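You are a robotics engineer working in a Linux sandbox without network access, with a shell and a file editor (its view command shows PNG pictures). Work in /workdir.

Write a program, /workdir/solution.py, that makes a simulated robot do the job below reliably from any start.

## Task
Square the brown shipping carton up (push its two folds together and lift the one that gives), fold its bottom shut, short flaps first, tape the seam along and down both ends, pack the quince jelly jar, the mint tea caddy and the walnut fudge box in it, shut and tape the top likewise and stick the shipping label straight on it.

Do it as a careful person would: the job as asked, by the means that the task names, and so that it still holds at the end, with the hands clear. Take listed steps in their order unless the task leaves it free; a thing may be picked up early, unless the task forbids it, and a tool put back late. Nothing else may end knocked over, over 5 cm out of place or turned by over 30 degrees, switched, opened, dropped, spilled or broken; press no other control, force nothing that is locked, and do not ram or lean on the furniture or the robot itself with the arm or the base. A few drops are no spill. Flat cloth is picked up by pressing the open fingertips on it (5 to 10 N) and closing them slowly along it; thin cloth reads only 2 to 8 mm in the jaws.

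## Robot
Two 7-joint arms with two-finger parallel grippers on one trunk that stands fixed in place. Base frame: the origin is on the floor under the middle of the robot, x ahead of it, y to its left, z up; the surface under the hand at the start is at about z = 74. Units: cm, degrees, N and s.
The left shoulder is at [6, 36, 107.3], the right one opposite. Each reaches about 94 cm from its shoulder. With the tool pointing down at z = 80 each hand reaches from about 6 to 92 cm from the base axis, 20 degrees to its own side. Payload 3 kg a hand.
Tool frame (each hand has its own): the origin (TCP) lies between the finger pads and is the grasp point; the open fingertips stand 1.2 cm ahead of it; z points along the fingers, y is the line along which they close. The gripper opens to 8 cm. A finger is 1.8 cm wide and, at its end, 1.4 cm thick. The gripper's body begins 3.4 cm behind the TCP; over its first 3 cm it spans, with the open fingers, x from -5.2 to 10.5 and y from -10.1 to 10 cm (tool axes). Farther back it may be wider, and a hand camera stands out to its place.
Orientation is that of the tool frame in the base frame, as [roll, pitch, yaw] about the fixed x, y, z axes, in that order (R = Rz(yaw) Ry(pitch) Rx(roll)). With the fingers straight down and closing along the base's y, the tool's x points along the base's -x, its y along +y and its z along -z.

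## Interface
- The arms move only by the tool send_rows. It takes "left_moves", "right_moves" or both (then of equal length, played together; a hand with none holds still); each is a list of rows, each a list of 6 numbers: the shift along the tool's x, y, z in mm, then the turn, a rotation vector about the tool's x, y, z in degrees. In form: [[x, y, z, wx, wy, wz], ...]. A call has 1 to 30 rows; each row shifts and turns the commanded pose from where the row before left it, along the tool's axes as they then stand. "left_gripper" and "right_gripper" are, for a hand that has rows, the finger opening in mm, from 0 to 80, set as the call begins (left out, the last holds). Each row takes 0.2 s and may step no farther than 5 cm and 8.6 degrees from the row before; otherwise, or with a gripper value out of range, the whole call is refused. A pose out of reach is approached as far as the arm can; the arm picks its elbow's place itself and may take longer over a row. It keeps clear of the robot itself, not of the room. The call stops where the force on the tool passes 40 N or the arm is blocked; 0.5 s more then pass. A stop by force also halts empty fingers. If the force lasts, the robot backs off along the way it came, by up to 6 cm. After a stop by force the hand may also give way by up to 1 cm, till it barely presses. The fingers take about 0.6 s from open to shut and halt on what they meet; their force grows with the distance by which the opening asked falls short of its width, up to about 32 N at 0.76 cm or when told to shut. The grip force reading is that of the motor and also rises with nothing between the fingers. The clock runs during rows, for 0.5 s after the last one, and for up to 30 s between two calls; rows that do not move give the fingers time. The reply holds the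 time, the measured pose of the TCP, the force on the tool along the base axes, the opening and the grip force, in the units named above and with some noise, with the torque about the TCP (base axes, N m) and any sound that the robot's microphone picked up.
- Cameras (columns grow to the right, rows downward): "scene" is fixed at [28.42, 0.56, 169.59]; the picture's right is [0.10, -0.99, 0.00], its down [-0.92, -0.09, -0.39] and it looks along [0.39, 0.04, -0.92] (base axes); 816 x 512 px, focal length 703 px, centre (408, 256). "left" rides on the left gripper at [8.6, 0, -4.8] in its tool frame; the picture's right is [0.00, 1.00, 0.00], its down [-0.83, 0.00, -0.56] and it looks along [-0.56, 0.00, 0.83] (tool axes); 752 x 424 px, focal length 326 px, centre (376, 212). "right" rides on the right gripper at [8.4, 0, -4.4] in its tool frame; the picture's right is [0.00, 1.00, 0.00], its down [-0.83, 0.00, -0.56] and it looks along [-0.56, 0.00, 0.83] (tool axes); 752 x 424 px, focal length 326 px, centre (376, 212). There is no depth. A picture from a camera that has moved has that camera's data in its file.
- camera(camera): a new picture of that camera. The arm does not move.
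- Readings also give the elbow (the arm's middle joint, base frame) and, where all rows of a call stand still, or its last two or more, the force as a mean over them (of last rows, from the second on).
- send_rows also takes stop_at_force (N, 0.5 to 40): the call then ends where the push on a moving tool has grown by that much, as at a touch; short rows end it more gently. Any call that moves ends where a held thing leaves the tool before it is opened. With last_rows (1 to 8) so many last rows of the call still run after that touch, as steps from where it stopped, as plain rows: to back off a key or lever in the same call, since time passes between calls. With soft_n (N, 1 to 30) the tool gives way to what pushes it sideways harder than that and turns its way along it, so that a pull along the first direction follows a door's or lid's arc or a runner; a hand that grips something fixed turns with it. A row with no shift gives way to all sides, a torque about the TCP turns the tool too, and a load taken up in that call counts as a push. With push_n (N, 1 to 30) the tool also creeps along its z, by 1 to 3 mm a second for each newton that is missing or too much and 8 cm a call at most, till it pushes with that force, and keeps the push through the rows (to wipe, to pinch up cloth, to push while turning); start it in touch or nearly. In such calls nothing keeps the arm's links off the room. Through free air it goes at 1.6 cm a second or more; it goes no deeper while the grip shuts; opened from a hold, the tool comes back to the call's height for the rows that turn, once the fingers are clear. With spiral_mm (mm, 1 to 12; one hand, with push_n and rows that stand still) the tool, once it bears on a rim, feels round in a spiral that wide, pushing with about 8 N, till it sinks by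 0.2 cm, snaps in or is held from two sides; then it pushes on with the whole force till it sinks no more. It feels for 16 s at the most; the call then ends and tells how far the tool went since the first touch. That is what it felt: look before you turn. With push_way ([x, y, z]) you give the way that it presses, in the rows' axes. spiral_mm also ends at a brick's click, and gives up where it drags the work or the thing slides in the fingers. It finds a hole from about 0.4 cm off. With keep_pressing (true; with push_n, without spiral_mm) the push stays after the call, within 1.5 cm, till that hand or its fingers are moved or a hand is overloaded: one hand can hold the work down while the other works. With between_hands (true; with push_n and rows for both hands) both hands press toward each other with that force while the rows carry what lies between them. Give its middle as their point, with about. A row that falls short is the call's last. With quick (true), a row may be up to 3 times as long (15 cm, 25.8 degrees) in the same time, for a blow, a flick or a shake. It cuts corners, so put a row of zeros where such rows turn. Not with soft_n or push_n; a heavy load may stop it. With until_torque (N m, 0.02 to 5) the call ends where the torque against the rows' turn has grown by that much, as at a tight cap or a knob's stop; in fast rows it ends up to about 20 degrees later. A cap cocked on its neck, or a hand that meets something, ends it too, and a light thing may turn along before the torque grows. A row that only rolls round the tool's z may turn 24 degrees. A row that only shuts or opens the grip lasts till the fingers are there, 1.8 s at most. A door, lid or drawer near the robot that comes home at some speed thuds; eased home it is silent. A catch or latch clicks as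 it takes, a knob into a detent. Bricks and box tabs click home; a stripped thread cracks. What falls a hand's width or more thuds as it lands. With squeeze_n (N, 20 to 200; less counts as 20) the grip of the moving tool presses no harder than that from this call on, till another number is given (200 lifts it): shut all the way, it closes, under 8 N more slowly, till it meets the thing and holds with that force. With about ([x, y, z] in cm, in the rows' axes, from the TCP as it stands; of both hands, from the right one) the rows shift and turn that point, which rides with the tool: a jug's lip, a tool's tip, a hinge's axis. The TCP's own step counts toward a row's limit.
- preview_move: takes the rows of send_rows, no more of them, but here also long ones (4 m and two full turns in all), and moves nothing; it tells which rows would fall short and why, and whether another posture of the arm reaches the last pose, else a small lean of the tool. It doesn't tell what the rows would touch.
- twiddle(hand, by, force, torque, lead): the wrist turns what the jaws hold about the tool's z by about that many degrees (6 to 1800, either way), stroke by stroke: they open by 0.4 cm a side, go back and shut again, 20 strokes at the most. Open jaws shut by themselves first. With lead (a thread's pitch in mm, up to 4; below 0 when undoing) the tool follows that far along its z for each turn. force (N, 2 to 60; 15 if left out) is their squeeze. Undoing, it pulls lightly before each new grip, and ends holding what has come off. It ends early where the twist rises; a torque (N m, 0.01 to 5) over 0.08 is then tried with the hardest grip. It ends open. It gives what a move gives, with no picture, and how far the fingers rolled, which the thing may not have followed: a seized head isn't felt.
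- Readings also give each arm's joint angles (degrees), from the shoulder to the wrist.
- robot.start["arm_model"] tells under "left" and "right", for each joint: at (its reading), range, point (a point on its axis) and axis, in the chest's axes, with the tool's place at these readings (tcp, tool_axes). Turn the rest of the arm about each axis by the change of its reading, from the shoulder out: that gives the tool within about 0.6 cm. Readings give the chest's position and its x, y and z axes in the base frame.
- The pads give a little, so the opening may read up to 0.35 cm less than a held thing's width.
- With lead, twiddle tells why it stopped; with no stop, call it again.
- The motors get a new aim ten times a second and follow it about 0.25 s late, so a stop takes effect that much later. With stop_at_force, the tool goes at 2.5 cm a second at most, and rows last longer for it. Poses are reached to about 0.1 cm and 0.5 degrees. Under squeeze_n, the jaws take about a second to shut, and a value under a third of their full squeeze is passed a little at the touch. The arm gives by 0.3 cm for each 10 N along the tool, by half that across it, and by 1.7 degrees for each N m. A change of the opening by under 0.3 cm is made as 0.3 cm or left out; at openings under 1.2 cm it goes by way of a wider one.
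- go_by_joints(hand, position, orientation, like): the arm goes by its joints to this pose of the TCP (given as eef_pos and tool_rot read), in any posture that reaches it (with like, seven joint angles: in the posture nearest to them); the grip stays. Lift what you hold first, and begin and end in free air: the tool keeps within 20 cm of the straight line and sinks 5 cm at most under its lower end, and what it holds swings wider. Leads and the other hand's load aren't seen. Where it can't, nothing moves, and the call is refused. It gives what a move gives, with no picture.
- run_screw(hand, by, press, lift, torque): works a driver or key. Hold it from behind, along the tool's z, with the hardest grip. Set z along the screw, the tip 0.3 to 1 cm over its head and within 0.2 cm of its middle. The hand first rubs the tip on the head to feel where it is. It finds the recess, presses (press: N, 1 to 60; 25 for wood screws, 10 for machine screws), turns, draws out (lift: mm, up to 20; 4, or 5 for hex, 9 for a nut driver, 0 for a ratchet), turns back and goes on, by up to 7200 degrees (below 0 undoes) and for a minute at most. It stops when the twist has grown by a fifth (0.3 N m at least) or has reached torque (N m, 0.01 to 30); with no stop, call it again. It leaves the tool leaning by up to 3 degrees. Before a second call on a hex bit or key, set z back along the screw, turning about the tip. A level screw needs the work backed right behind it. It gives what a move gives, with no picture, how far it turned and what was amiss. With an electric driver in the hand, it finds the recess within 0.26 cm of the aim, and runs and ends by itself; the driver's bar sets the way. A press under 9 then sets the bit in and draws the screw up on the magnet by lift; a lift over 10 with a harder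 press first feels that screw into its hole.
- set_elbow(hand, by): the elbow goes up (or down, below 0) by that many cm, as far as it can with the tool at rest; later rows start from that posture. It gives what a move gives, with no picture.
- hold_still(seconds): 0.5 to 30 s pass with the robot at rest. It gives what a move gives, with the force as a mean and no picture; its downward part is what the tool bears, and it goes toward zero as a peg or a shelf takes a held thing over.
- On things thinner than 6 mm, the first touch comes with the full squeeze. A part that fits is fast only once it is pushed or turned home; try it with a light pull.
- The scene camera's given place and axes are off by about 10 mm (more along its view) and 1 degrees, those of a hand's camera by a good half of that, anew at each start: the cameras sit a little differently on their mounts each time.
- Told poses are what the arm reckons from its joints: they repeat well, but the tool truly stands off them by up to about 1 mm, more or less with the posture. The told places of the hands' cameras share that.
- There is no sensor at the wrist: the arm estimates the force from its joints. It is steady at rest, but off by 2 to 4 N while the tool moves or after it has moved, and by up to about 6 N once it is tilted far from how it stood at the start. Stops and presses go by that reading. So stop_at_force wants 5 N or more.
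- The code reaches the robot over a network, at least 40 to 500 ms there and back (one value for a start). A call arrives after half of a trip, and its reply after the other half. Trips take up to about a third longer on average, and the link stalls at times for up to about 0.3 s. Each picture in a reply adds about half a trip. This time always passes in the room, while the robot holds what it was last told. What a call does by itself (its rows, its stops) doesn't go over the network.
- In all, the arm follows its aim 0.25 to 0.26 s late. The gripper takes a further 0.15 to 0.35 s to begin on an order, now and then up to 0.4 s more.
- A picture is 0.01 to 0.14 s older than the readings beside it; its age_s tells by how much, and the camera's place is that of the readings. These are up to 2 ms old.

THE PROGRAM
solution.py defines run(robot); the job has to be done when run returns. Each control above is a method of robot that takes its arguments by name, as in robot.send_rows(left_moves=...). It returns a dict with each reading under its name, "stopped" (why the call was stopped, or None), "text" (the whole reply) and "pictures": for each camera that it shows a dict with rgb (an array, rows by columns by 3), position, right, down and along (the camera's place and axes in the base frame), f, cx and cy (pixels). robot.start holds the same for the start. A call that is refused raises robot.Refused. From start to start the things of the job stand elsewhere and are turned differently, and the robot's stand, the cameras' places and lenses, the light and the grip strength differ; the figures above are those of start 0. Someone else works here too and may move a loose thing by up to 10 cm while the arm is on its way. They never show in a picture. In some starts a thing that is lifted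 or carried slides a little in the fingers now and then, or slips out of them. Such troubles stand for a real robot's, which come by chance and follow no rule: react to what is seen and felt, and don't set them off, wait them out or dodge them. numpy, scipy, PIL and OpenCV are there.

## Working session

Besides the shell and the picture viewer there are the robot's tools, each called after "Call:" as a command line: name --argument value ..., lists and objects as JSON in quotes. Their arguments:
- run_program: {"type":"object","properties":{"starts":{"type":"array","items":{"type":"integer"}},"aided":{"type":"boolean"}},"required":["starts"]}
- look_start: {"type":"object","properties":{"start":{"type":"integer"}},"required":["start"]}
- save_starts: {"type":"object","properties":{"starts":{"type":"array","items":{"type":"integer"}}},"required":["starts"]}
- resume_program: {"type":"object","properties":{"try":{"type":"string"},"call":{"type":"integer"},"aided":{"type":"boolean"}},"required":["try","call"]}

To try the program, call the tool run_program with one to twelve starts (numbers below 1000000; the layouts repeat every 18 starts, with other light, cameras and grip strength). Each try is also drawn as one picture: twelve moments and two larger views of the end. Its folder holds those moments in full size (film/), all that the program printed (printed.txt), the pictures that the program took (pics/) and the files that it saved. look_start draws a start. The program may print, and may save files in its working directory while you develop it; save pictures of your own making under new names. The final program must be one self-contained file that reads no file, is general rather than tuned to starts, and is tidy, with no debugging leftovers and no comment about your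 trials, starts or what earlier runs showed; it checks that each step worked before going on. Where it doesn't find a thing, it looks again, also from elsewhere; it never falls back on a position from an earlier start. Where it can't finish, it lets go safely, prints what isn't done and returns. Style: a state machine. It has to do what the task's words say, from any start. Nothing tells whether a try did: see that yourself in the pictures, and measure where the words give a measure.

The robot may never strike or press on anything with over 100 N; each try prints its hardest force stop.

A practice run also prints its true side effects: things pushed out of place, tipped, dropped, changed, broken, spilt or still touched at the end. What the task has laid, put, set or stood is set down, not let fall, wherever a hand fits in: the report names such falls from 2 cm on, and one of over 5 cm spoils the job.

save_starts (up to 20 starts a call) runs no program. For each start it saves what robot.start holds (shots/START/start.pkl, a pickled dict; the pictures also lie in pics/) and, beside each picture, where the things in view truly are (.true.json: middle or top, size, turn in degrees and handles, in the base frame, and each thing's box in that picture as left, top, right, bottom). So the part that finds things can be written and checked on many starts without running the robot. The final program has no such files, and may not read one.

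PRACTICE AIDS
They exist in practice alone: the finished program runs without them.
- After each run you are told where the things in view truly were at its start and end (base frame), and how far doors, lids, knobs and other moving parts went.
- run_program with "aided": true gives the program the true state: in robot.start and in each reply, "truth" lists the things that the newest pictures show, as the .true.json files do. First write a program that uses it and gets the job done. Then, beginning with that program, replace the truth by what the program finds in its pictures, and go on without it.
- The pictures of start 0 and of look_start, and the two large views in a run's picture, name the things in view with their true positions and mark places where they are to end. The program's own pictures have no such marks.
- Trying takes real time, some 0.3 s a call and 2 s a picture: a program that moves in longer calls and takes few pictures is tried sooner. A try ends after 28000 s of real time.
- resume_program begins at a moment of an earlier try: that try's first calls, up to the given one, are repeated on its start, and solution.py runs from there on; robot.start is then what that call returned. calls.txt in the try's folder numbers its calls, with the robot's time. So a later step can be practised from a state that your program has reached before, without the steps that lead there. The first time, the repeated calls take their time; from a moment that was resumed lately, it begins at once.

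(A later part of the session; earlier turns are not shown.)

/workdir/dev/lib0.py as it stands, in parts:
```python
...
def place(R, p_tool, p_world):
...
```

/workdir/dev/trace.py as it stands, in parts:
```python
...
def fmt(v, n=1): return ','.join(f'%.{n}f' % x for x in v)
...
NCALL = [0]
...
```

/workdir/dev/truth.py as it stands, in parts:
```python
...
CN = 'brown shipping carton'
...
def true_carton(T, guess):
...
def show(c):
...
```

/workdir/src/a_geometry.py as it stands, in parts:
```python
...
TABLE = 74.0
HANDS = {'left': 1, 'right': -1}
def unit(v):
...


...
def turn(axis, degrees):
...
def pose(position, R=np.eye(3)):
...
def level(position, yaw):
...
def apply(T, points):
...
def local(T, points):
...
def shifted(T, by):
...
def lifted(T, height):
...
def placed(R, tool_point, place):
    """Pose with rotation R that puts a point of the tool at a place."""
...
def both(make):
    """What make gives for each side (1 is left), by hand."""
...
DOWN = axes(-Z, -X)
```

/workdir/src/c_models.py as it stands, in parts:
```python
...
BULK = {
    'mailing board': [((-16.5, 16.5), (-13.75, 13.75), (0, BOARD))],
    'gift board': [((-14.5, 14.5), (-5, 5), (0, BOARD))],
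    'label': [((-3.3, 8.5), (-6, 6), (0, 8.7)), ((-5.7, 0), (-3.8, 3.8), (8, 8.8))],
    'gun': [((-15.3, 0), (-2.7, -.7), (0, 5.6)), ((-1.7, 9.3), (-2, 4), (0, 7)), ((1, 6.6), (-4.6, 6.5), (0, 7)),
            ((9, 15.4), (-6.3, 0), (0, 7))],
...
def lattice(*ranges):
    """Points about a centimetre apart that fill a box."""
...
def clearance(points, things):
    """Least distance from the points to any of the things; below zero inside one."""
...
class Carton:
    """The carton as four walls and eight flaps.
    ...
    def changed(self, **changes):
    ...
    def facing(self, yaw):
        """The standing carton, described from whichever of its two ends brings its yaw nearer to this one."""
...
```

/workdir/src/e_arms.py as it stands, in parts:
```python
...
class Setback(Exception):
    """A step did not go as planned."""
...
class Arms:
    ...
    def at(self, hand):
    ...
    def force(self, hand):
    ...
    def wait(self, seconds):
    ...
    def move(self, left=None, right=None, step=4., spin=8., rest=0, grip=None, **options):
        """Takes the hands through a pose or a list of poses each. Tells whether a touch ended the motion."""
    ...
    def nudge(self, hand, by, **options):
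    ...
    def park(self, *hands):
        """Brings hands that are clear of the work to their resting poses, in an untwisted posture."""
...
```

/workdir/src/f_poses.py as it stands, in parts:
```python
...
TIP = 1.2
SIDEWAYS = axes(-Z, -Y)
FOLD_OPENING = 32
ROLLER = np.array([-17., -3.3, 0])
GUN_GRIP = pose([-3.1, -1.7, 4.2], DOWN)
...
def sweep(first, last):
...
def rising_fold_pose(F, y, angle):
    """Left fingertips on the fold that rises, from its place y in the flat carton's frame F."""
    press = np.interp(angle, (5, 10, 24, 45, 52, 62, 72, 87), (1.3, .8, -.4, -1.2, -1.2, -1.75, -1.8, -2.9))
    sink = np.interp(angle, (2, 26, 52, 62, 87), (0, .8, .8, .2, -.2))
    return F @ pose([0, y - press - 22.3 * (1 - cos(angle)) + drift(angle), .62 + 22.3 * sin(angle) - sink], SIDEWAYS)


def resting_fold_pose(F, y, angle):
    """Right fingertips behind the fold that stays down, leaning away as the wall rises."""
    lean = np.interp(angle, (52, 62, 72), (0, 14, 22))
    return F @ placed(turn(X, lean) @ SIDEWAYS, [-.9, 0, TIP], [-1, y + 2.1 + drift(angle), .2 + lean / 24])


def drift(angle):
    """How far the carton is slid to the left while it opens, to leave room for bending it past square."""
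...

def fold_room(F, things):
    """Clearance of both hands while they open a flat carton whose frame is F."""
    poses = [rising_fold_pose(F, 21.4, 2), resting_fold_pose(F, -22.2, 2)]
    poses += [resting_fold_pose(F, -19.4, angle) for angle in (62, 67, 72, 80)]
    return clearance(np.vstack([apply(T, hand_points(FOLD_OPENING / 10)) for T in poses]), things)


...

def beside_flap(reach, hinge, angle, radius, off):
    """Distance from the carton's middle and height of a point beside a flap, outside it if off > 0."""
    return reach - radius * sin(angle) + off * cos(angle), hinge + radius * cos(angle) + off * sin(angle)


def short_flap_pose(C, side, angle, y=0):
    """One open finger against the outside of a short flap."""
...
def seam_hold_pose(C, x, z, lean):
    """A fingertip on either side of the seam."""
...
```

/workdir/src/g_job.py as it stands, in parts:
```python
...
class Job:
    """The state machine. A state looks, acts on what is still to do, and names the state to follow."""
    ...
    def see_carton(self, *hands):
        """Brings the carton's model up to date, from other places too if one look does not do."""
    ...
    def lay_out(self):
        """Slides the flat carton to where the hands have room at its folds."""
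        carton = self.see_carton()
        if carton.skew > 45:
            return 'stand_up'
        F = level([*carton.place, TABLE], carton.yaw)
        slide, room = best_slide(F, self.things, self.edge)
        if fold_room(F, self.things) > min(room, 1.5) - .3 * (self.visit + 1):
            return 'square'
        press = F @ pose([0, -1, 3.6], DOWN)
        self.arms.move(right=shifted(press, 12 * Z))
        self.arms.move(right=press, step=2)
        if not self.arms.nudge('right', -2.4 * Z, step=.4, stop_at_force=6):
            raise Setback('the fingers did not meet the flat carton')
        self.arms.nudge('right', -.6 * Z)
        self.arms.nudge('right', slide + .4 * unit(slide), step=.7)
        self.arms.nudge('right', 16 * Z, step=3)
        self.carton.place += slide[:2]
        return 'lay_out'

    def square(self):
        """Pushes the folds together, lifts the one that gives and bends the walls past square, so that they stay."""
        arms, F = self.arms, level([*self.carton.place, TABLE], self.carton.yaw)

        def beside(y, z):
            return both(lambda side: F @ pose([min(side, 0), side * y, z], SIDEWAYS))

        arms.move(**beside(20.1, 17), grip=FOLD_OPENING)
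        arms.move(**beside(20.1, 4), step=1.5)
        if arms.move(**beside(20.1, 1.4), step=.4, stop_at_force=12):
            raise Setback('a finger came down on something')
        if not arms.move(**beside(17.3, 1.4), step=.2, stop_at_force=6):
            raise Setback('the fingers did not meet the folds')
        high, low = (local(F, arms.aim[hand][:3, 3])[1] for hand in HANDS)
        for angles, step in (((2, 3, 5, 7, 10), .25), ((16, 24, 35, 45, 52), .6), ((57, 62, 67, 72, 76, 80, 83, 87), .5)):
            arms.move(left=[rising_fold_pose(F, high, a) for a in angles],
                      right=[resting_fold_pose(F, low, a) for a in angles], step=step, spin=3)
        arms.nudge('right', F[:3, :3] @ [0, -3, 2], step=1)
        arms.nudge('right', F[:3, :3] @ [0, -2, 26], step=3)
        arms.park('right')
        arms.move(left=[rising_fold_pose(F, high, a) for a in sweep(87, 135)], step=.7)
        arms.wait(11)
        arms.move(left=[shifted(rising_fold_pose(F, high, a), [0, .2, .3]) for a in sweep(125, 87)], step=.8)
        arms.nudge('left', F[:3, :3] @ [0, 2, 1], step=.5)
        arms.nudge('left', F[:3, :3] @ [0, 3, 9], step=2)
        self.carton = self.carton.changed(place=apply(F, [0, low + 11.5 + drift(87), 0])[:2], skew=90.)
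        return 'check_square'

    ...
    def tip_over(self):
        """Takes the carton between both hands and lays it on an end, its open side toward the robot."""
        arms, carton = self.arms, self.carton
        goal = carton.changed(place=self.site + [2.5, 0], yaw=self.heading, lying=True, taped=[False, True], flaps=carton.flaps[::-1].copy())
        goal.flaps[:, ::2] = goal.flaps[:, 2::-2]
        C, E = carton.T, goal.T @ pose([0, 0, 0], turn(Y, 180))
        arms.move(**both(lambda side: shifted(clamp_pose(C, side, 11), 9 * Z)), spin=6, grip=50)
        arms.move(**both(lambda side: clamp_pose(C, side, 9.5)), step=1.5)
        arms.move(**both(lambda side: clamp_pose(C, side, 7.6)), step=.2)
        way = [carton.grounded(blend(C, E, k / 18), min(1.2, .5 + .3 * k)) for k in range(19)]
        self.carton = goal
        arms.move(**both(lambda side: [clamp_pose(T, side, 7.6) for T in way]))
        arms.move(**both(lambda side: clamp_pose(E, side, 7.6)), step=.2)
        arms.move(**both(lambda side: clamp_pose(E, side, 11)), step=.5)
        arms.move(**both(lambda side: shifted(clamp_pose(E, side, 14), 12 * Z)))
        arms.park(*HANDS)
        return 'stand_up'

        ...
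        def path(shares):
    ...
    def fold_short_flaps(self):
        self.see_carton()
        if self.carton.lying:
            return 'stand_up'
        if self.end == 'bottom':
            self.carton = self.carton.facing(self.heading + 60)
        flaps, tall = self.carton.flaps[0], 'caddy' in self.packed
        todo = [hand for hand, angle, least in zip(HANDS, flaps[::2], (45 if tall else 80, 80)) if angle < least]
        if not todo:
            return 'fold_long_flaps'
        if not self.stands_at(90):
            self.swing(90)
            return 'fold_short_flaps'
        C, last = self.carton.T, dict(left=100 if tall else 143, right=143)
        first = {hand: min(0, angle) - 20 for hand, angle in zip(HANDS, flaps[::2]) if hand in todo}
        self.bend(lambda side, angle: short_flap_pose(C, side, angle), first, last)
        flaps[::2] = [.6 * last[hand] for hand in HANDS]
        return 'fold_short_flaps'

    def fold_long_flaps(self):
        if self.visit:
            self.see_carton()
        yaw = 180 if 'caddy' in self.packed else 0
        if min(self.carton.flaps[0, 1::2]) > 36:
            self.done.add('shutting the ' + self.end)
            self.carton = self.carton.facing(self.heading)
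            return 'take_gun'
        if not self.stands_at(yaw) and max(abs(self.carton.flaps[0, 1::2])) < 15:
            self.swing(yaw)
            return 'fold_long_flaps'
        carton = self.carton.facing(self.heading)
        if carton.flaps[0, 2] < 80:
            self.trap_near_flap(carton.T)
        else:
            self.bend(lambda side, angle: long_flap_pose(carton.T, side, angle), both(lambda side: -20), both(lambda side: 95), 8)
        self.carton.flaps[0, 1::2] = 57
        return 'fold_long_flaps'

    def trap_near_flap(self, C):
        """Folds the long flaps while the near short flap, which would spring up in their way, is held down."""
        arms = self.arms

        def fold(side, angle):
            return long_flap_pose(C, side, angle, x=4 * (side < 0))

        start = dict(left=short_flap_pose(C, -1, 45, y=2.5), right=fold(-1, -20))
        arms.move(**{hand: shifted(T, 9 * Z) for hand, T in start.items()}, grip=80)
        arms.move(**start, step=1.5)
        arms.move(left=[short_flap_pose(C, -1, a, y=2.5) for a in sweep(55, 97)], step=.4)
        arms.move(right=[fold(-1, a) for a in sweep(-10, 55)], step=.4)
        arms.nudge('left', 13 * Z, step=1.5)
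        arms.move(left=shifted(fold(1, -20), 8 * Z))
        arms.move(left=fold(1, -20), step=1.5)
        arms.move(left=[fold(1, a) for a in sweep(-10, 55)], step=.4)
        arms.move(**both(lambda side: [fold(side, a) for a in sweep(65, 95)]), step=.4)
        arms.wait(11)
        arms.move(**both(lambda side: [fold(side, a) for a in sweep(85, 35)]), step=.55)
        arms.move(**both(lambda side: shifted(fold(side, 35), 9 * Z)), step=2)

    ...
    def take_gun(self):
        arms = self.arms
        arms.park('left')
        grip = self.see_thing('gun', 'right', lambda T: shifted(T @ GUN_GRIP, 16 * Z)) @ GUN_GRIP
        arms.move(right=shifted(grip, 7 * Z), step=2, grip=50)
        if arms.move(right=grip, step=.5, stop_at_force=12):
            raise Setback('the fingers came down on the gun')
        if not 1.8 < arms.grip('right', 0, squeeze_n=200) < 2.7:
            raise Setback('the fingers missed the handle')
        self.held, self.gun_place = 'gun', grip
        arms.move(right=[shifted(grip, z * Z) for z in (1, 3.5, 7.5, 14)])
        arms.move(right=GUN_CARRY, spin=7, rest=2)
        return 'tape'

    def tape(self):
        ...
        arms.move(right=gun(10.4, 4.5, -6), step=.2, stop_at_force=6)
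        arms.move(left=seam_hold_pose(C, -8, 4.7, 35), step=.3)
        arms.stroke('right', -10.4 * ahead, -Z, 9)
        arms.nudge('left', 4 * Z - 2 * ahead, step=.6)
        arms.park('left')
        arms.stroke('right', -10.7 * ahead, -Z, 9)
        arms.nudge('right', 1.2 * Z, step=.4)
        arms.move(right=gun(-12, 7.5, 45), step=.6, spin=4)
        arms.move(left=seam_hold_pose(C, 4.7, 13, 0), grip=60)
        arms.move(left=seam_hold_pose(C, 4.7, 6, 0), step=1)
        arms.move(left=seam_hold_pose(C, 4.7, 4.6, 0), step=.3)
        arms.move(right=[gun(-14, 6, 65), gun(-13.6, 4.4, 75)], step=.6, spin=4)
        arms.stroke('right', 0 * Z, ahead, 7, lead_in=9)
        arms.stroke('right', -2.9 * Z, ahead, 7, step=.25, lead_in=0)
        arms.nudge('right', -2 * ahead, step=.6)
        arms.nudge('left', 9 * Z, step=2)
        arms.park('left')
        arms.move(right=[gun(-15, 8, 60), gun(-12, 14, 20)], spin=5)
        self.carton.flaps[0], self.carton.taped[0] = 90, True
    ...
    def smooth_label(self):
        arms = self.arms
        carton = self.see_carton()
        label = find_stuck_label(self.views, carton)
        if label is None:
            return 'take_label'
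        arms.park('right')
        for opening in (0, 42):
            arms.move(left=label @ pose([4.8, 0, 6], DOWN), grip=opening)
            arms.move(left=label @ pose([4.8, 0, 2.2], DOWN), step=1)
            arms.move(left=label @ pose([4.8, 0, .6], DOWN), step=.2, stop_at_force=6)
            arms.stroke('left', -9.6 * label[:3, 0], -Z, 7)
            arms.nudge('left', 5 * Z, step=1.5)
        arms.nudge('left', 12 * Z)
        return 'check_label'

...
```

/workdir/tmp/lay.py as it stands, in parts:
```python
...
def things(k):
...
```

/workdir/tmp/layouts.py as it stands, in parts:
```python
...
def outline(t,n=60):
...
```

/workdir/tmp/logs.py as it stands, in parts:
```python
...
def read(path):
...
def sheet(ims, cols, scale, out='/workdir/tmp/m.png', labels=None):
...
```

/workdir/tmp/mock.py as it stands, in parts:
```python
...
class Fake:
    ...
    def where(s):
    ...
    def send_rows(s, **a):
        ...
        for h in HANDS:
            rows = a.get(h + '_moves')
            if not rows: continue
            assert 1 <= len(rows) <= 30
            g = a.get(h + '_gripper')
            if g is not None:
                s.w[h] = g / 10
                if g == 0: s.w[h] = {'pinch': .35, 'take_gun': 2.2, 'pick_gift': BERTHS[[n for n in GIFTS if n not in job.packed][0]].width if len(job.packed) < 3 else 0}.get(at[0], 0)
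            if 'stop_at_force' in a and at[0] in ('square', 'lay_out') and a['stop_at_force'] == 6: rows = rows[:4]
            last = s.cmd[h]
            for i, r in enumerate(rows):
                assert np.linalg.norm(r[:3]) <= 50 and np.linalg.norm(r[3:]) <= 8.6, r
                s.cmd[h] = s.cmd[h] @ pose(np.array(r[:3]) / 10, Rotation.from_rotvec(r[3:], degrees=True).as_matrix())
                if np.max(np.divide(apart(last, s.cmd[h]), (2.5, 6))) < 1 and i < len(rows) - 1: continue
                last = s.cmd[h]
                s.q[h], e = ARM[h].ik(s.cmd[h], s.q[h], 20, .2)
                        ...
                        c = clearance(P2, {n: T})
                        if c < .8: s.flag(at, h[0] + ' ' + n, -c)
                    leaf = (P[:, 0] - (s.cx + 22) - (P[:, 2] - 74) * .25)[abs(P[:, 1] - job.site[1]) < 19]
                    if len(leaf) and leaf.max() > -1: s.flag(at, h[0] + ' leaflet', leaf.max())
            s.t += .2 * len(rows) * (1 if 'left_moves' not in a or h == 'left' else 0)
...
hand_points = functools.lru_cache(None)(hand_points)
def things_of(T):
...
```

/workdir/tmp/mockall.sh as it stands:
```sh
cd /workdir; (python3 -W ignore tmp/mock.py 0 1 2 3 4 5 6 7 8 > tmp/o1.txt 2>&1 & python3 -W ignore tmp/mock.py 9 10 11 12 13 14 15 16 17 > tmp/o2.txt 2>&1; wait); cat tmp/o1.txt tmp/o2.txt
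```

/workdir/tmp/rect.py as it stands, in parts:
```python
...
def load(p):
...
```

```bash
cd /workdir && cat >> dev/trace.py <<'E'
def peek(job):
    T = {}
    for cam in ('left', 'right', 'scene'):
        T.update({t['name']: t for t in job.arms.robot.camera(camera=cam).get('truth') or []}); NCALL[0] += 1
    return show(true_carton(T, job.carton)) + ' FL' + fmt(job.arms.force('left'), 0) + ' FR' + fmt(job.arms.force('right'), 0)
E
cat > dev/x1.py <<'E'

def _x(self):
    self.see_carton(); self.carton = self.carton.facing(self.heading + 60); C = self.carton.T; arms = self.arms
    def P(angles): return both(lambda side: [short_flap_pose(C, side, a) for a in angles])
    arms.move(**both(lambda side: shifted(short_flap_pose(C, side, -20), 9 * Z)), grip=80)
    arms.move(**P([-20]), step=2)
    arms.move(**P(sweep(-10, 125)), step=.45, spin=3, rest=3); print(125, peek(self))
    for a in (135, 143, 150, 157, 164):
        arms.move(**P([a]), step=.2, rest=5); print(a, peek(self))
        if max(np.linalg.norm(arms.force(h)) for h in HANDS) > 22: break
    arms.wait(8)
    arms.move(**P(sweep(140, 60)), step=.55, spin=3)
    arms.move(**{hand: lifted(arms.aim[hand], 108) for hand in HANDS}, step=2)
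    print('rest', peek(self))
Job.fold_short_flaps = _x
E
python3 build.py aided dev/x1.py --resume 067_start2 55
```

```text
aided 1203 lines
```

Call:
resume_program --try "067_start2" --call 55 --aided true

```text
start 2: the program ran to its end; ended at 182 s after 40 calls; force stops 0; side effects: none; picture: runs/068_start2/film.png
truly, at the start (base frame, cm): brown shipping carton middle [69.2, 1.5, 74.2], turned -90.0 degrees; quince jelly jar middle [80.8, 21.1, 78.7], turned 69.0 degrees; brown shipping carton inside top [64.7, 1.5, 81.8], turned -90.0 degrees; mint tea caddy middle [71.9, 24.6, 78.9], turned 69.0 degrees; walnut fudge box middle [63.1, 28.0, 77.2], turned 69.0 degrees; shipping label middle [79.1, -34.9, 82.7], turned -98.0 degrees; gift board middle [71.9, 24.6, 74.6], turned 69.0 degrees; brown shipping carton back bottom flap middle [60.3, -13.5, 75.1], turned to 0.0 degrees (shut 90.0, open 0.0); brown shipping carton left bottom flap middle [60.7, 5.0, 74.8], turned to 0.0 degrees (shut 90.0, open 0.0); brown shipping carton back wall middle [69.2, -13.5, 75.1], turned to 178.0 degrees (shut 90.0, open 0.0); brown shipping carton left wall middle [69.2, 5.0, 74.8], turned to 2.0 degrees (shut 90.0, open 0.0); brown shipping carton front bottom flap middle [60.3, 1.5, 74.2], turned to 0.0 degrees (shut 90.0, open 0.0); brown shipping carton back top flap middle [78.1, -13.5, 75.1], turned to 0.0 degrees (shut 90.0, open 0.0); brown shipping carton left top flap middle [77.7, 5.0, 74.8], turned to 0.0 degrees (shut 90.0, open 0.0); label feeder middle [81.7, -35.3, 78.9], turned -98.0 degrees
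truly, at the end (base frame, cm): brown shipping carton middle [55.8, -6.3, 86.6], turned -98.0 degrees; quince jelly jar middle [80.8, 21.1, 78.7], turned 69.0 degrees; brown shipping carton inside top [63.4, -7.4, 91.1], turned -98.0 degrees; mint tea caddy middle [71.9, 24.6, 78.9], turned 69.0 degrees; walnut fudge box middle [63.1, 28.0, 77.2], turned 69.0 degrees; shipping label middle [79.1, -34.9, 82.7], turned -98.0 degrees; brown shipping carton right bottom flap middle [62.3, -14.7, 90.9], turned to 96.5 degrees (shut 90.0, open 0.0); brown shipping carton front bottom flap middle [55.7, -6.3, 95.5], turned to -1.5 degrees (shut 90.0, open 0.0); brown shipping carton right wall middle [61.8, -18.5, 86.6], turned to 89.8 degrees (shut 90.0, open 0.0); brown shipping carton back bottom flap middle [71.1, -8.6, 95.5], turned to -1.4 degrees (shut 90.0, open 0.0); brown shipping carton right top flap middle [61.8, -18.5, 78.2], turned to 0.2 degrees (shut 90.0, open 0.0); brown shipping carton back wall middle [71.0, -8.6, 86.6], turned to 90.2 degrees (shut 90.0, open 0.0); brown shipping carton left bottom flap middle [64.5, -0.1, 91.0], turned to 95.1 degrees (shut 90.0, open 0.0); brown shipping carton left wall middle [65.1, 3.6, 86.6], turned to 89.8 degrees (shut 90.0, open 0.0); red tape gun middle [69.0, -46.0, 78.1], turned -8.0 degrees; brown shipping carton front top flap middle [55.9, -6.3, 77.8], turned to 0.8 degrees (shut 90.0, open 0.0)
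truly, parts that move: brown shipping carton back bottom flap turns from 90 (shut) to 0 (open) degrees: 0 at the start, -2.1 to 0 on the way, -1.4 at the end; brown shipping carton left bottom flap turns from 90 (shut) to 0 (open) degrees: 0 at the start, -0.6 to 156.5 on the way, 95.1 at the end; brown shipping carton back wall turns from 90 (shut) to 0 (open) degrees: 178 at the start, 45 to 178 on the way, 90.2 at the end; brown shipping carton left wall turns from 90 (shut) to 0 (open) degrees: 2 at the start, 2 to 135 on the way, 89.8 at the end; brown shipping carton front bottom flap turns from 90 (shut) to 0 (open) degrees: 0 at the start, -2 to 0 on the way, -1.5 at the end; brown shipping carton back top flap turns from 90 (shut) to 0 (open) degrees: 0 at the start, 0 to 1.3 on the way, 0.8 at the end; brown shipping carton left top flap turns from 90 (shut) to 0 (open) degrees: 0 at the start, 0 to 0.1 on the way, 0.1 at the end; brown shipping carton front top flap turns from 90 (shut) to 0 (open) degrees: 0 at the start, -0.1 to 1.1 on the way, 0.8 at the end
125 ST 63.3,-7.4 y80.5 s87 116,-2,118,-2/0,1,0,0 FL1,-7,2 FR0,4,4
135 ST 63.3,-7.4 y80.6 s87 127,-2,127,-2/0,1,0,0 FL-1,-7,-0 FR1,4,4
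143 ST 63.3,-7.4 y80.6 s87 135,-2,137,-1/0,-0,0,1 FL-1,-7,-1 FR0,5,3
150 ST 63.3,-7.4 y81.0 s87 143,-2,145,-1/0,-0,0,1 FL-0,-7,-1 FR0,6,1
157 ST 63.3,-7.4 y81.2 s87 149,-2,152,-1/0,1,0,0 FL-0,-7,-2 FR-1,4,3
164 ST 63.3,-7.4 y81.9 s90 156,-2,158,-1/0,1,0,0 FL-1,-6,-3 FR1,4,2
rest ST 63.4,-7.4 y81.5 s90 95,-2,96,-1/0,-0,0,1 FL-0,-1,-3 FR-2,0,0
Not done: shutting the bottom, taping the bottom, packing the gifts, shutting the top, taping the top, sticking the label on. Last trouble: None.
```

```bash
cd /workdir && ls runs/067_start0/pics | tr '\n' ' ' | cut -c1-600; cat > tmp/pics.py <<'E'
"""pics.py RUNGLOB STATE_REGEX [cols scale hand]: sheet of the program's pictures"""
import sys, glob, re, pickle; sys.path.insert(0, '/workdir/tmp')
from logs import *
def pictures(d):
    L = pickle.load(open(d + '/log.pkl', 'rb')); files = sorted(f for f in glob.glob(d + '/pics/*.png') if not f.split('/')[-1].startswith('000_'))
    assert len(files) >= len(L['pictures']), (len(files), len(L['pictures']))
    for p, f in zip(L['pictures'], sorted(files, key=lambda f: int(f.split('/')[-1].split('_')[0]))): p['file'] = f; assert p['hand'] in f
    return L
def rgb(p): return cv2.imread(p['file'])[:, :, ::-1].copy()
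if __name__ == '__main__':
    ims, labels = [], []
    for d in sorted(glob.glob(f'/workdir/runs/{sys.argv[1]}')):
        for i, p in enumerate(pictures(d)['pictures']):
            if re.search(sys.argv[2], p['state']) and (len(sys.argv) < 6 or p['hand'][0] == sys.argv[5]): ims.append(rgb(p)); labels.append(f"{d.split('/')[-1]} {i} {p['state']}")
    sheet(ims, int(sys.argv[3]), float(sys.argv[4]), labels=labels); print(len(ims))
E
python3 tmp/pics.py '067_start[069]' 'check_tape|smooth' 3 .66
```

```text
000_left.json 000_left.png 000_right.json 000_right.png 000_scene.json 000_scene.png 003_left.json 003_left.png 004_right.json 004_right.png 007_left.json 007_left.png 008_right.json 008_right.png 010_left.json 010_left.png 011_right.json 011_right.png 014_left.json 014_left.png 015_right.json 015_right.png 017_left.json 017_left.png 018_right.json 018_right.png 028_left.json 028_left.png 029_right.json 029_right.png 058_left.json 058_left.png 059_right.json 059_right.png 076_left.json 076_left.png 077_right.json 077_right.png 088_left.json 088_left.png 089_right.json 089_right.png 103_left.js
18
```

View /workdir/tmp/m.png

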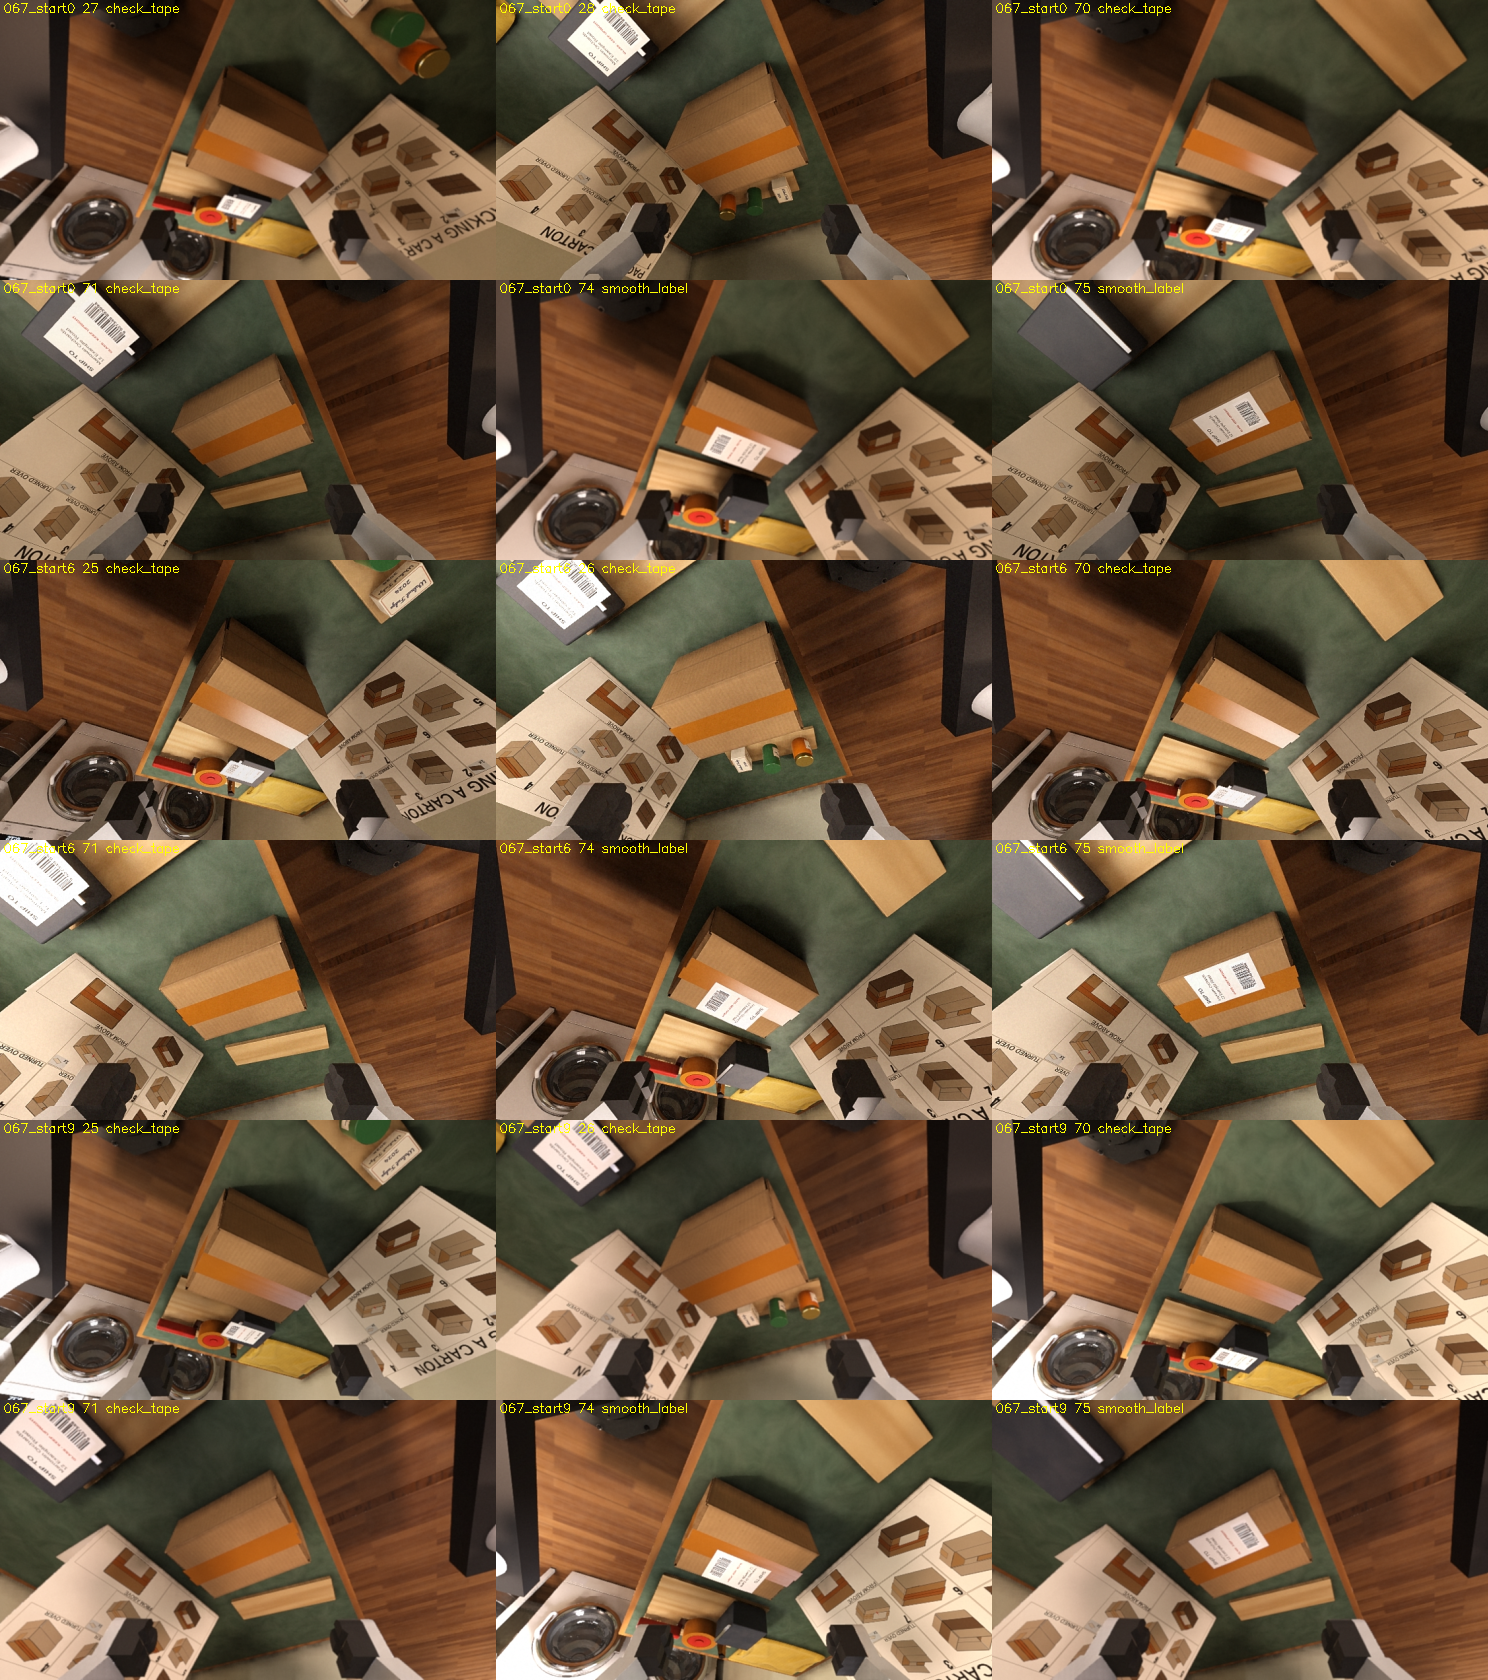

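```bash
cd /workdir && python3 - <<'E'
import sys; sys.path.insert(0,'tmp')
from pics import *
L=pictures('runs/067_start6')
ims=[rgb(L['pictures'][i])[::-1,::-1] for i in (4,5)]
sheet(ims,2,1.3)
E
cat shots/0/pics/000_scene.true.json | python3 -c "
import json,sys
d=json.load(sys.stdin)
print([k for k in d]); 
for t in d['things']:
    if 'goal' in t['name'] or 'label' in t['name'] or 'inside' in t['name']: print(t)
print({k:v for k,v in d.items() if k!='things'})"
```

```text
['time_s', 'things']
{'name': 'brown shipping carton inside', 'top': [59.7, 11.5, 81.8], 'size': [20.8, 13.8], 'yaw': -90.0}
{'name': 'shipping label', 'centre': [70.7, -21.8, 82.7], 'size': [7.6, 11.4, 0.0], 'yaw': -86.0, 'tilt': 0, 'foot_top_z': [82.6, 82.8], 'box': [555, 212, 617, 279]}
{'name': 'label feeder', 'centre': [73.3, -21.6, 78.9], 'size': [12.0, 11.8, 7.5], 'yaw': -86.0, 'tilt': 0, 'foot_top_z': [75.2, 82.7], 'box': [528, 195, 560, 276]}
{'time_s': 0.0}
```

View /workdir/tmp/m.png

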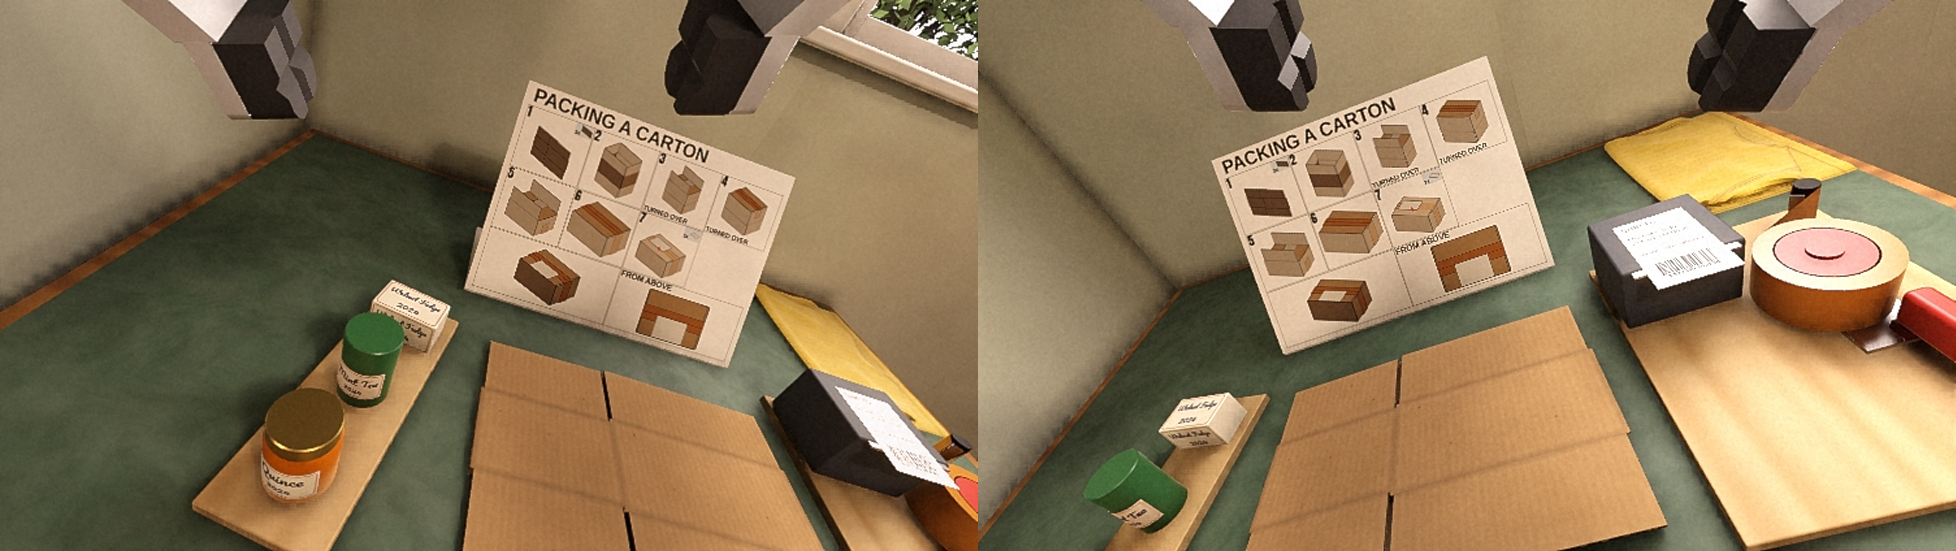

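```bash
cd /workdir && cat > tmp/room.py <<'E'
import sys; A = sys.argv[1:]; sys.argv = sys.argv[:1]
exec(open('/workdir/tmp/mock.py').read())
def room(F, things, op, ol, orr, lean, gap):
    H = hand_points(op)
    L = F @ placed(turn(X, lean) @ SIDEWAYS, [.9, 0, TIP], [ol, 18.5 + gap, .2]); Rr = F @ pose([orr, -19.4 - gap, 1.4], SIDEWAYS)
    H2 = H.copy(); H2[:, 2] = np.where(H2[:, 2] > 0, .8, H2[:, 2])
    tall = {k: v for k, v in things.items() if 'board' not in k}; 
    def flat(P):
        least = 99
        for n in ('gift board', 'mailing board'):
            b = np.array(BULK[n][0])[:2]; out = abs(local(things[n], P[P[:, 2] < 75.3])[:, :2] - b.mean(1)) - np.diff(b)[:, 0] / 2
            least = min(least, (np.linalg.norm(np.maximum(out, 0), axis=1) + np.minimum(out.max(1), 0)).min())
        return least
    def cyl(P):
        least = 99
        for n, T in tall.items():
            if n in ('jar', 'caddy'):
                p = local(T, P); out = np.c_[np.linalg.norm(p[:, :2], axis=1) - 2.7, p[:, 2] - BULK[n][0][2][1]]
                least = min(least, (np.linalg.norm(np.maximum(out, 0), axis=1) + np.minimum(out.max(1), 0)).min())
            else: least = min(least, clearance(P, {n: T}))
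        return least
    PL, PR = apply(L, H), apply(Rr, H)
    return flat(PL), cyl(PL), flat(PR), cyl(PR)
for n in map(int, A):
    R = Fake(n); TH = things_of(R.T)
    flat = true_carton(R.T, Carton([0, 0], 0, True, 2)) or Carton(np.add(R.T[CN]['centre'][:2], [0, -7.5]), 0, True, 2)
    F = level([*flat.place, TABLE], 0); outline = lattice((-12.7, 12.7), (-18.6, 18.6), (.5, .5)); outline = outline[(abs(outline[:, 0]) > 12.6) | (abs(outline[:, 1]) > 18.5)]
    out = []
    for lean in (0, 12):
      for x in (-6, -9, -12, -15):
        best = -9,
        for y in np.arange(-4, 6, .33):
          for yaw in (0,):
            G = shifted(F, [x, y, 0]) @ level([0, 0, 0], yaw)
            if clearance(apply(G, outline), {k: v for k, v in TH.items() if 'board' in k}) < 0.1: continue
            for ol in (-1.5, 1.5):
                r = room(G, TH, 2.4, ol, -1.5, lean, .5); best = max(best, (min(r), y, ol, int(np.argmin(r))))
        out.append('%.1f%s' % (best[0], 'bgBF'[best[-1]] if len(best) > 1 else '?'))
    print(n, *out, flush=True)
E
(python3 -W ignore tmp/room.py 0 1 2 3 4 5 6 7 8 > tmp/o1.txt 2>&1 & python3 -W ignore tmp/room.py 9 10 11 12 13 14 15 16 17 > tmp/o2.txt 2>&1; wait); cat tmp/o1.txt tmp/o2.txt
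```

```text
0 1.5g 2.5g 2.9g 3.5B 1.7b 3.1B 3.3B 3.8g
1 -0.1B -0.3g -0.3g 1.0B 0.6g 0.6g 0.6g 1.2B
2 2.0g 2.2g 2.6B 3.3g 2.7g 3.0B 3.5g 3.6g
3 -0.6B -1.4g -1.4g 0.4B -0.3B -0.7B -0.7b 0.4B
4 -0.3g -0.7B -0.5B 0.1b 0.3b -0.0B 0.0b 0.2b
5 -0.5B -0.4B 0.4B 1.1B 0.2g 0.3B 0.4B 1.8g
6 2.8B 2.8B 2.8g 3.7g 3.3F 3.6g 3.7g 4.2b
7 1.8F 2.9F 4.1g 5.2g 1.8F 3.3F 4.7g 5.8g
8 0.2B 0.3b 0.3b 0.2B 0.6g 0.6B 0.3b 0.2B
9 2.0g 2.0B 2.0B 2.7g 2.6B 2.8g 2.8g 3.4B
10 -0.1B -0.2B -0.2B 0.9b 0.5F 0.6g 0.6g 0.9b
11 2.1F 2.5g 2.8B 3.4B 2.3F 3.3b 3.5B 4.1B
12 1.0B 0.5g 0.6g 1.4b 1.7B 1.4g 1.3B 1.5b
13 1.6B 1.9g 1.9g 2.4B 2.2B 2.7B 3.1b 3.4g
14 0.7g 0.3g 0.5g 1.3b 1.4g 1.2g 1.3B 1.3b
15 0.3B 1.4g 1.4g 1.4g 1.0B 1.7b 2.1b 2.2B
16 2.4g 3.0g 3.1g 3.5g 2.7g 3.5B 3.8B 4.3g
17 -0.0g 1.1B 1.3B 1.5g 0.7g 1.1b 1.4b 1.7B
```

```bash
cd /workdir && python3 - <<'E'
def edit(p, *pairs):
    s = open(p).read()
    for a, b in pairs:
        assert s.count(a) == 1, (s.count(a), a)
        s = s.replace(a, b)
    open(p, 'w').write(s)
open('/workdir/tmp/ed.py','w').write('''def edit(p, *pairs):
    p = '/workdir/' + p; s = open(p).read()
    for a, b in pairs:
        assert s.count(a) == 1, (s.count(a), a)
        s = s.replace(a, b)
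    open(p, 'w').write(s)
def between(p, a, b, new):
    p = '/workdir/' + p; s = open(p).read(); i = s.index(a); j = s.index(b, i)
    open(p, 'w').write(s[:i] + new + s[j:])
''')
exec(open('/workdir/tmp/ed.py').read())
edit('src/f_poses.py', ("FOLD_OPENING = 32\n", "FOLD, FOLD_OPENING, FOLD_OFFSET = 19.4, 24, -1.5   # the TCP's y at the touch, the opening, the TCP's x\n"),
 ("F @ pose([0, y - press", "F @ pose([FOLD_OFFSET, y - press"), ("[-1, y + 2.1 + drift(angle)", "[FOLD_OFFSET, y + 2.1 + drift(angle)"))
between('src/f_poses.py', 'def fold_room', 'def beside_flap', '''def beside_fold(F, side, gap, z=TIP + .2):
    return F @ pose([FOLD_OFFSET, side * (FOLD + gap), z], SIDEWAYS)


def fold_room(F, things):
    """Clearance of the left and of the right hand at the folds of a flat carton whose frame is F."""
    hand = hand_points(FOLD_OPENING / 10)
    ways = [beside_fold(F, 1, 0)], [beside_fold(F, -1, 0)] + [resting_fold_pose(F, -FOLD, angle) for angle in (62, 70)]
    return np.array([clearance(np.vstack([apply(T, hand) for T in way]), things) for way in ways])


def best_slide(F, things, edge):
    """The shift of the flat carton that leaves the hands most room at its folds, and that room."""
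    outline = apply(F, lattice((-12.7, 12.7), (-18.6, 18.6), (.5, .5)))
    allowed = min(.4, clearance(outline, things)) - .15
    options = [(fold_room(F, things).min(), np.zeros(3))]
    for x in np.arange(edge + 3 - F[0, 3], 3, 1.5):
        slide = np.array([x, 0, 0])
        for _ in range(3):
            left, right = np.minimum(fold_room(shifted(F, slide), things), 3)
            slide[1] += (right - left) / 2
        if min(clearance(outline + share * slide, things) for share in (.25, .5, .75, 1)) > allowed:
            options.append((fold_room(shifted(F, slide), things).min(), slide))
    room, slide = max(options, key=lambda option: min(option[0], 1.8) - .02 * np.linalg.norm(option[1]))
    return slide, min(room, 1.8)


''')
between('src/g_job.py', "        if fold_room(F, self.things) >", "        self.carton.place += slide", '''        if fold_room(F, self.things).min() > room * (.8 - .1 * self.visit):
            return 'square'
        arms, hand = self.arms, 'left' if carton.place[1] > 0 else 'right'
        press = F @ pose([0, -1, 3.6], DOWN)
        arms.move(**{hand: shifted(press, 12 * Z)})
        arms.move(**{hand: press}, step=2)
        if not arms.nudge(hand, -2.4 * Z, step=.4, stop_at_force=6):
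            raise Setback('the fingers did not meet the flat carton')
        arms.nudge(hand, -.6 * Z)
        arms.nudge(hand, slide + .4 * unit(slide), step=.7)
        arms.nudge(hand, 16 * Z, step=3)
''')
between('src/g_job.py', "\n        def beside(y, z):", "        high, low =", '''        gaps = dict(zip(HANDS.values(), np.clip(fold_room(F, self.things) / 2, .3, .7)))
        arms.move(**both(lambda side: beside_fold(F, side, gaps[side], 17)), grip=FOLD_OPENING)
        arms.move(**both(lambda side: beside_fold(F, side, gaps[side], 4)), step=1.5)
        if arms.move(**both(lambda side: beside_fold(F, side, gaps[side])), step=.4, stop_at_force=12):
            raise Setback('a finger came down on something')
        if not arms.move(**both(lambda side: beside_fold(F, side, -2.1)), step=.2, stop_at_force=6):
            raise Setback('the fingers did not meet the folds')
''')
edit('src/g_job.py', ("""        arms.nudge('right', F[:3, :3] @ [0, -3, 2], step=1)
""", """        inward = X * max(0, max(59.5, self.edge + 6) - F[0, 3])
        arms.move(**{hand: shifted(arms.aim[hand], inward) for hand in HANDS}, step=.7)
        F = shifted(F, inward)
        arms.nudge('right', F[:3, :3] @ [0, -3, 2], step=1)
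"""),
("goal = carton.changed(place=self.site + [2.5, 0], yaw=self.heading, lying=True, taped=[False, True], flaps=carton.flaps[::-1].copy())",
 "place = np.array([max(62, self.edge + 8), self.site[1]])\n        goal = carton.changed(place=place, yaw=0, lying=True, taped=[False, True], flaps=carton.flaps[::-1].copy())"),
("zip(HANDS, flaps[::2], (45 if tall else 80, 80))", "zip(HANDS, flaps[::2], (45 if tall else 84, 84))"),
("dict(left=100 if tall else 143, right=143)", "dict(left=103 if tall else 158, right=160 if tall else 158)"),
("flaps[::2] = [.6 * last[hand] for hand in HANDS]", "flaps[::2] = [.57 * last[hand] for hand in HANDS]"),
("if min(self.carton.flaps[0, 1::2]) > 36:", "if min(self.carton.flaps[0, 1::2]) > 34:"),
("both(lambda side: 95), 8)", "both(lambda side: 99), 8)"),
("sweep(65, 95)", "sweep(65, 99)"),
("seam_hold_pose(C, 4.7, 13, 0)", "seam_hold_pose(C, 4.7, 13, 6)"),("seam_hold_pose(C, 4.7, 6, 0)", "seam_hold_pose(C, 4.7, 6, 6)"),("seam_hold_pose(C, 4.7, 4.6, 0)", "seam_hold_pose(C, 4.7, 4.6, 6)"),
)
between('src/g_job.py', "        arms.park('right')\n        for opening in (0, 42):", "        return 'check_label'", '''        arms.park('left')
        spots = [label @ pose([x, 0, TIP], DOWN) for x in np.linspace(4.7, -4.7, 7)]
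        arms.move(right=shifted(spots[0], 6 * Z), grip=30)
        arms.move(right=shifted(spots[0], Z), step=1)
        if not arms.nudge('right', -2 * Z, step=.2, stop_at_force=6):
            raise Setback('the fingers did not meet the label')
        touch = arms.aim['right'][2, 3]
        arms.move(right=[lifted(T, touch + z) for T in spots for z in (1.2, -.3, -.3, 1.2)], step=.75)
        arms.nudge('right', 16 * Z, step=3)
''')
E
sed -i 's/@functools.lru_cache//' tmp/mock.py; cat >> tmp/mock.py <<'E'
E
python3 - <<'E'
exec(open('/workdir/tmp/ed.py').read())
edit('tmp/mock.py', ("if 'stop_at_force' in a and at[0] in ('square', 'lay_out') and a['stop_at_force'] == 6: rows = rows[:4]", "if 'stop_at_force' in a and at[0] in ('square', 'lay_out', 'smooth_label') and a['stop_at_force'] == 6: rows = rows[:4]"),
 ("if c < .8: s.flag", "if c < .6: s.flag"), ("leaf.max() > -1", "leaf.max() > -.8"))
E
bash tmp/mockall.sh
```

```text
Traceback (most recent call last):
  File "/workdir/tmp/mock.py", line 94, in <module>
    for n in sys.argv[1:]: go(int(n))
                           ~~^^^^^^^^
  File "/workdir/tmp/mock.py", line 91, in go
    run(R); del g['print']
    ~~~^^^
  File "/workdir/src/g_job.py", line 538, in run
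    state = getattr(job, state)()
  File "/workdir/src/g_job.py", line 105, in lay_out
    arms.nudge(hand, slide + .4 * unit(slide), step=.7)
    ~~~~~~~~~~^^^^^^^^^^^^^^^^^^^^^^^^^^^^^^^^^^^^^^^^^
  File "/workdir/src/e_arms.py", line 90, in nudge
    return self.move(**{hand: shifted(self.aim[hand], by)}, **options)
           ~~~~~~~~~^^^^^^^^^^^^^^^^^^^^^^^^^^^^^^^^^^^^^^^^^^^^^^^^^^
  File "/workdir/src/e_arms.py", line 68, in move
    count = max(1, math.ceil(np.max([np.divide(apart(*leg), (step, spin)) for leg in legs]) - 1e-6))
                   ~~~~~~~~~^^^^^^^^^^^^^^^^^^^^^^^^^^^^^^^^^^^^^^^^^^^^^^^^^^^^^^^^^^^^^^^^^^^^^^^
ValueError: cannot convert float NaN to integer
Traceback (most recent call last):
  File "/workdir/tmp/mock.py", line 94, in <module>
    for n in sys.argv[1:]: go(int(n))
                           ~~^^^^^^^^
  File "/workdir/tmp/mock.py", line 91, in go
    run(R); del g['print']
    ~~~^^^
  File "/workdir/src/g_job.py", line 538, in run
    state = getattr(job, state)()
  File "/workdir/src/g_job.py", line 105, in lay_out
    arms.nudge(hand, slide + .4 * unit(slide), step=.7)
    ~~~~~~~~~~^^^^^^^^^^^^^^^^^^^^^^^^^^^^^^^^^^^^^^^^^
  File "/workdir/src/e_arms.py", line 90, in nudge
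    return self.move(**{hand: shifted(self.aim[hand], by)}, **options)
           ~~~~~~~~~^^^^^^^^^^^^^^^^^^^^^^^^^^^^^^^^^^^^^^^^^^^^^^^^^^
  File "/workdir/src/e_arms.py", line 68, in move
    count = max(1, math.ceil(np.max([np.divide(apart(*leg), (step, spin)) for leg in legs]) - 1e-6))
                   ~~~~~~~~~^^^^^^^^^^^^^^^^^^^^^^^^^^^^^^^^^^^^^^^^^^^^^^^^^^^^^^^^^^^^^^^^^^^^^^^
ValueError: cannot convert float NaN to integer
```

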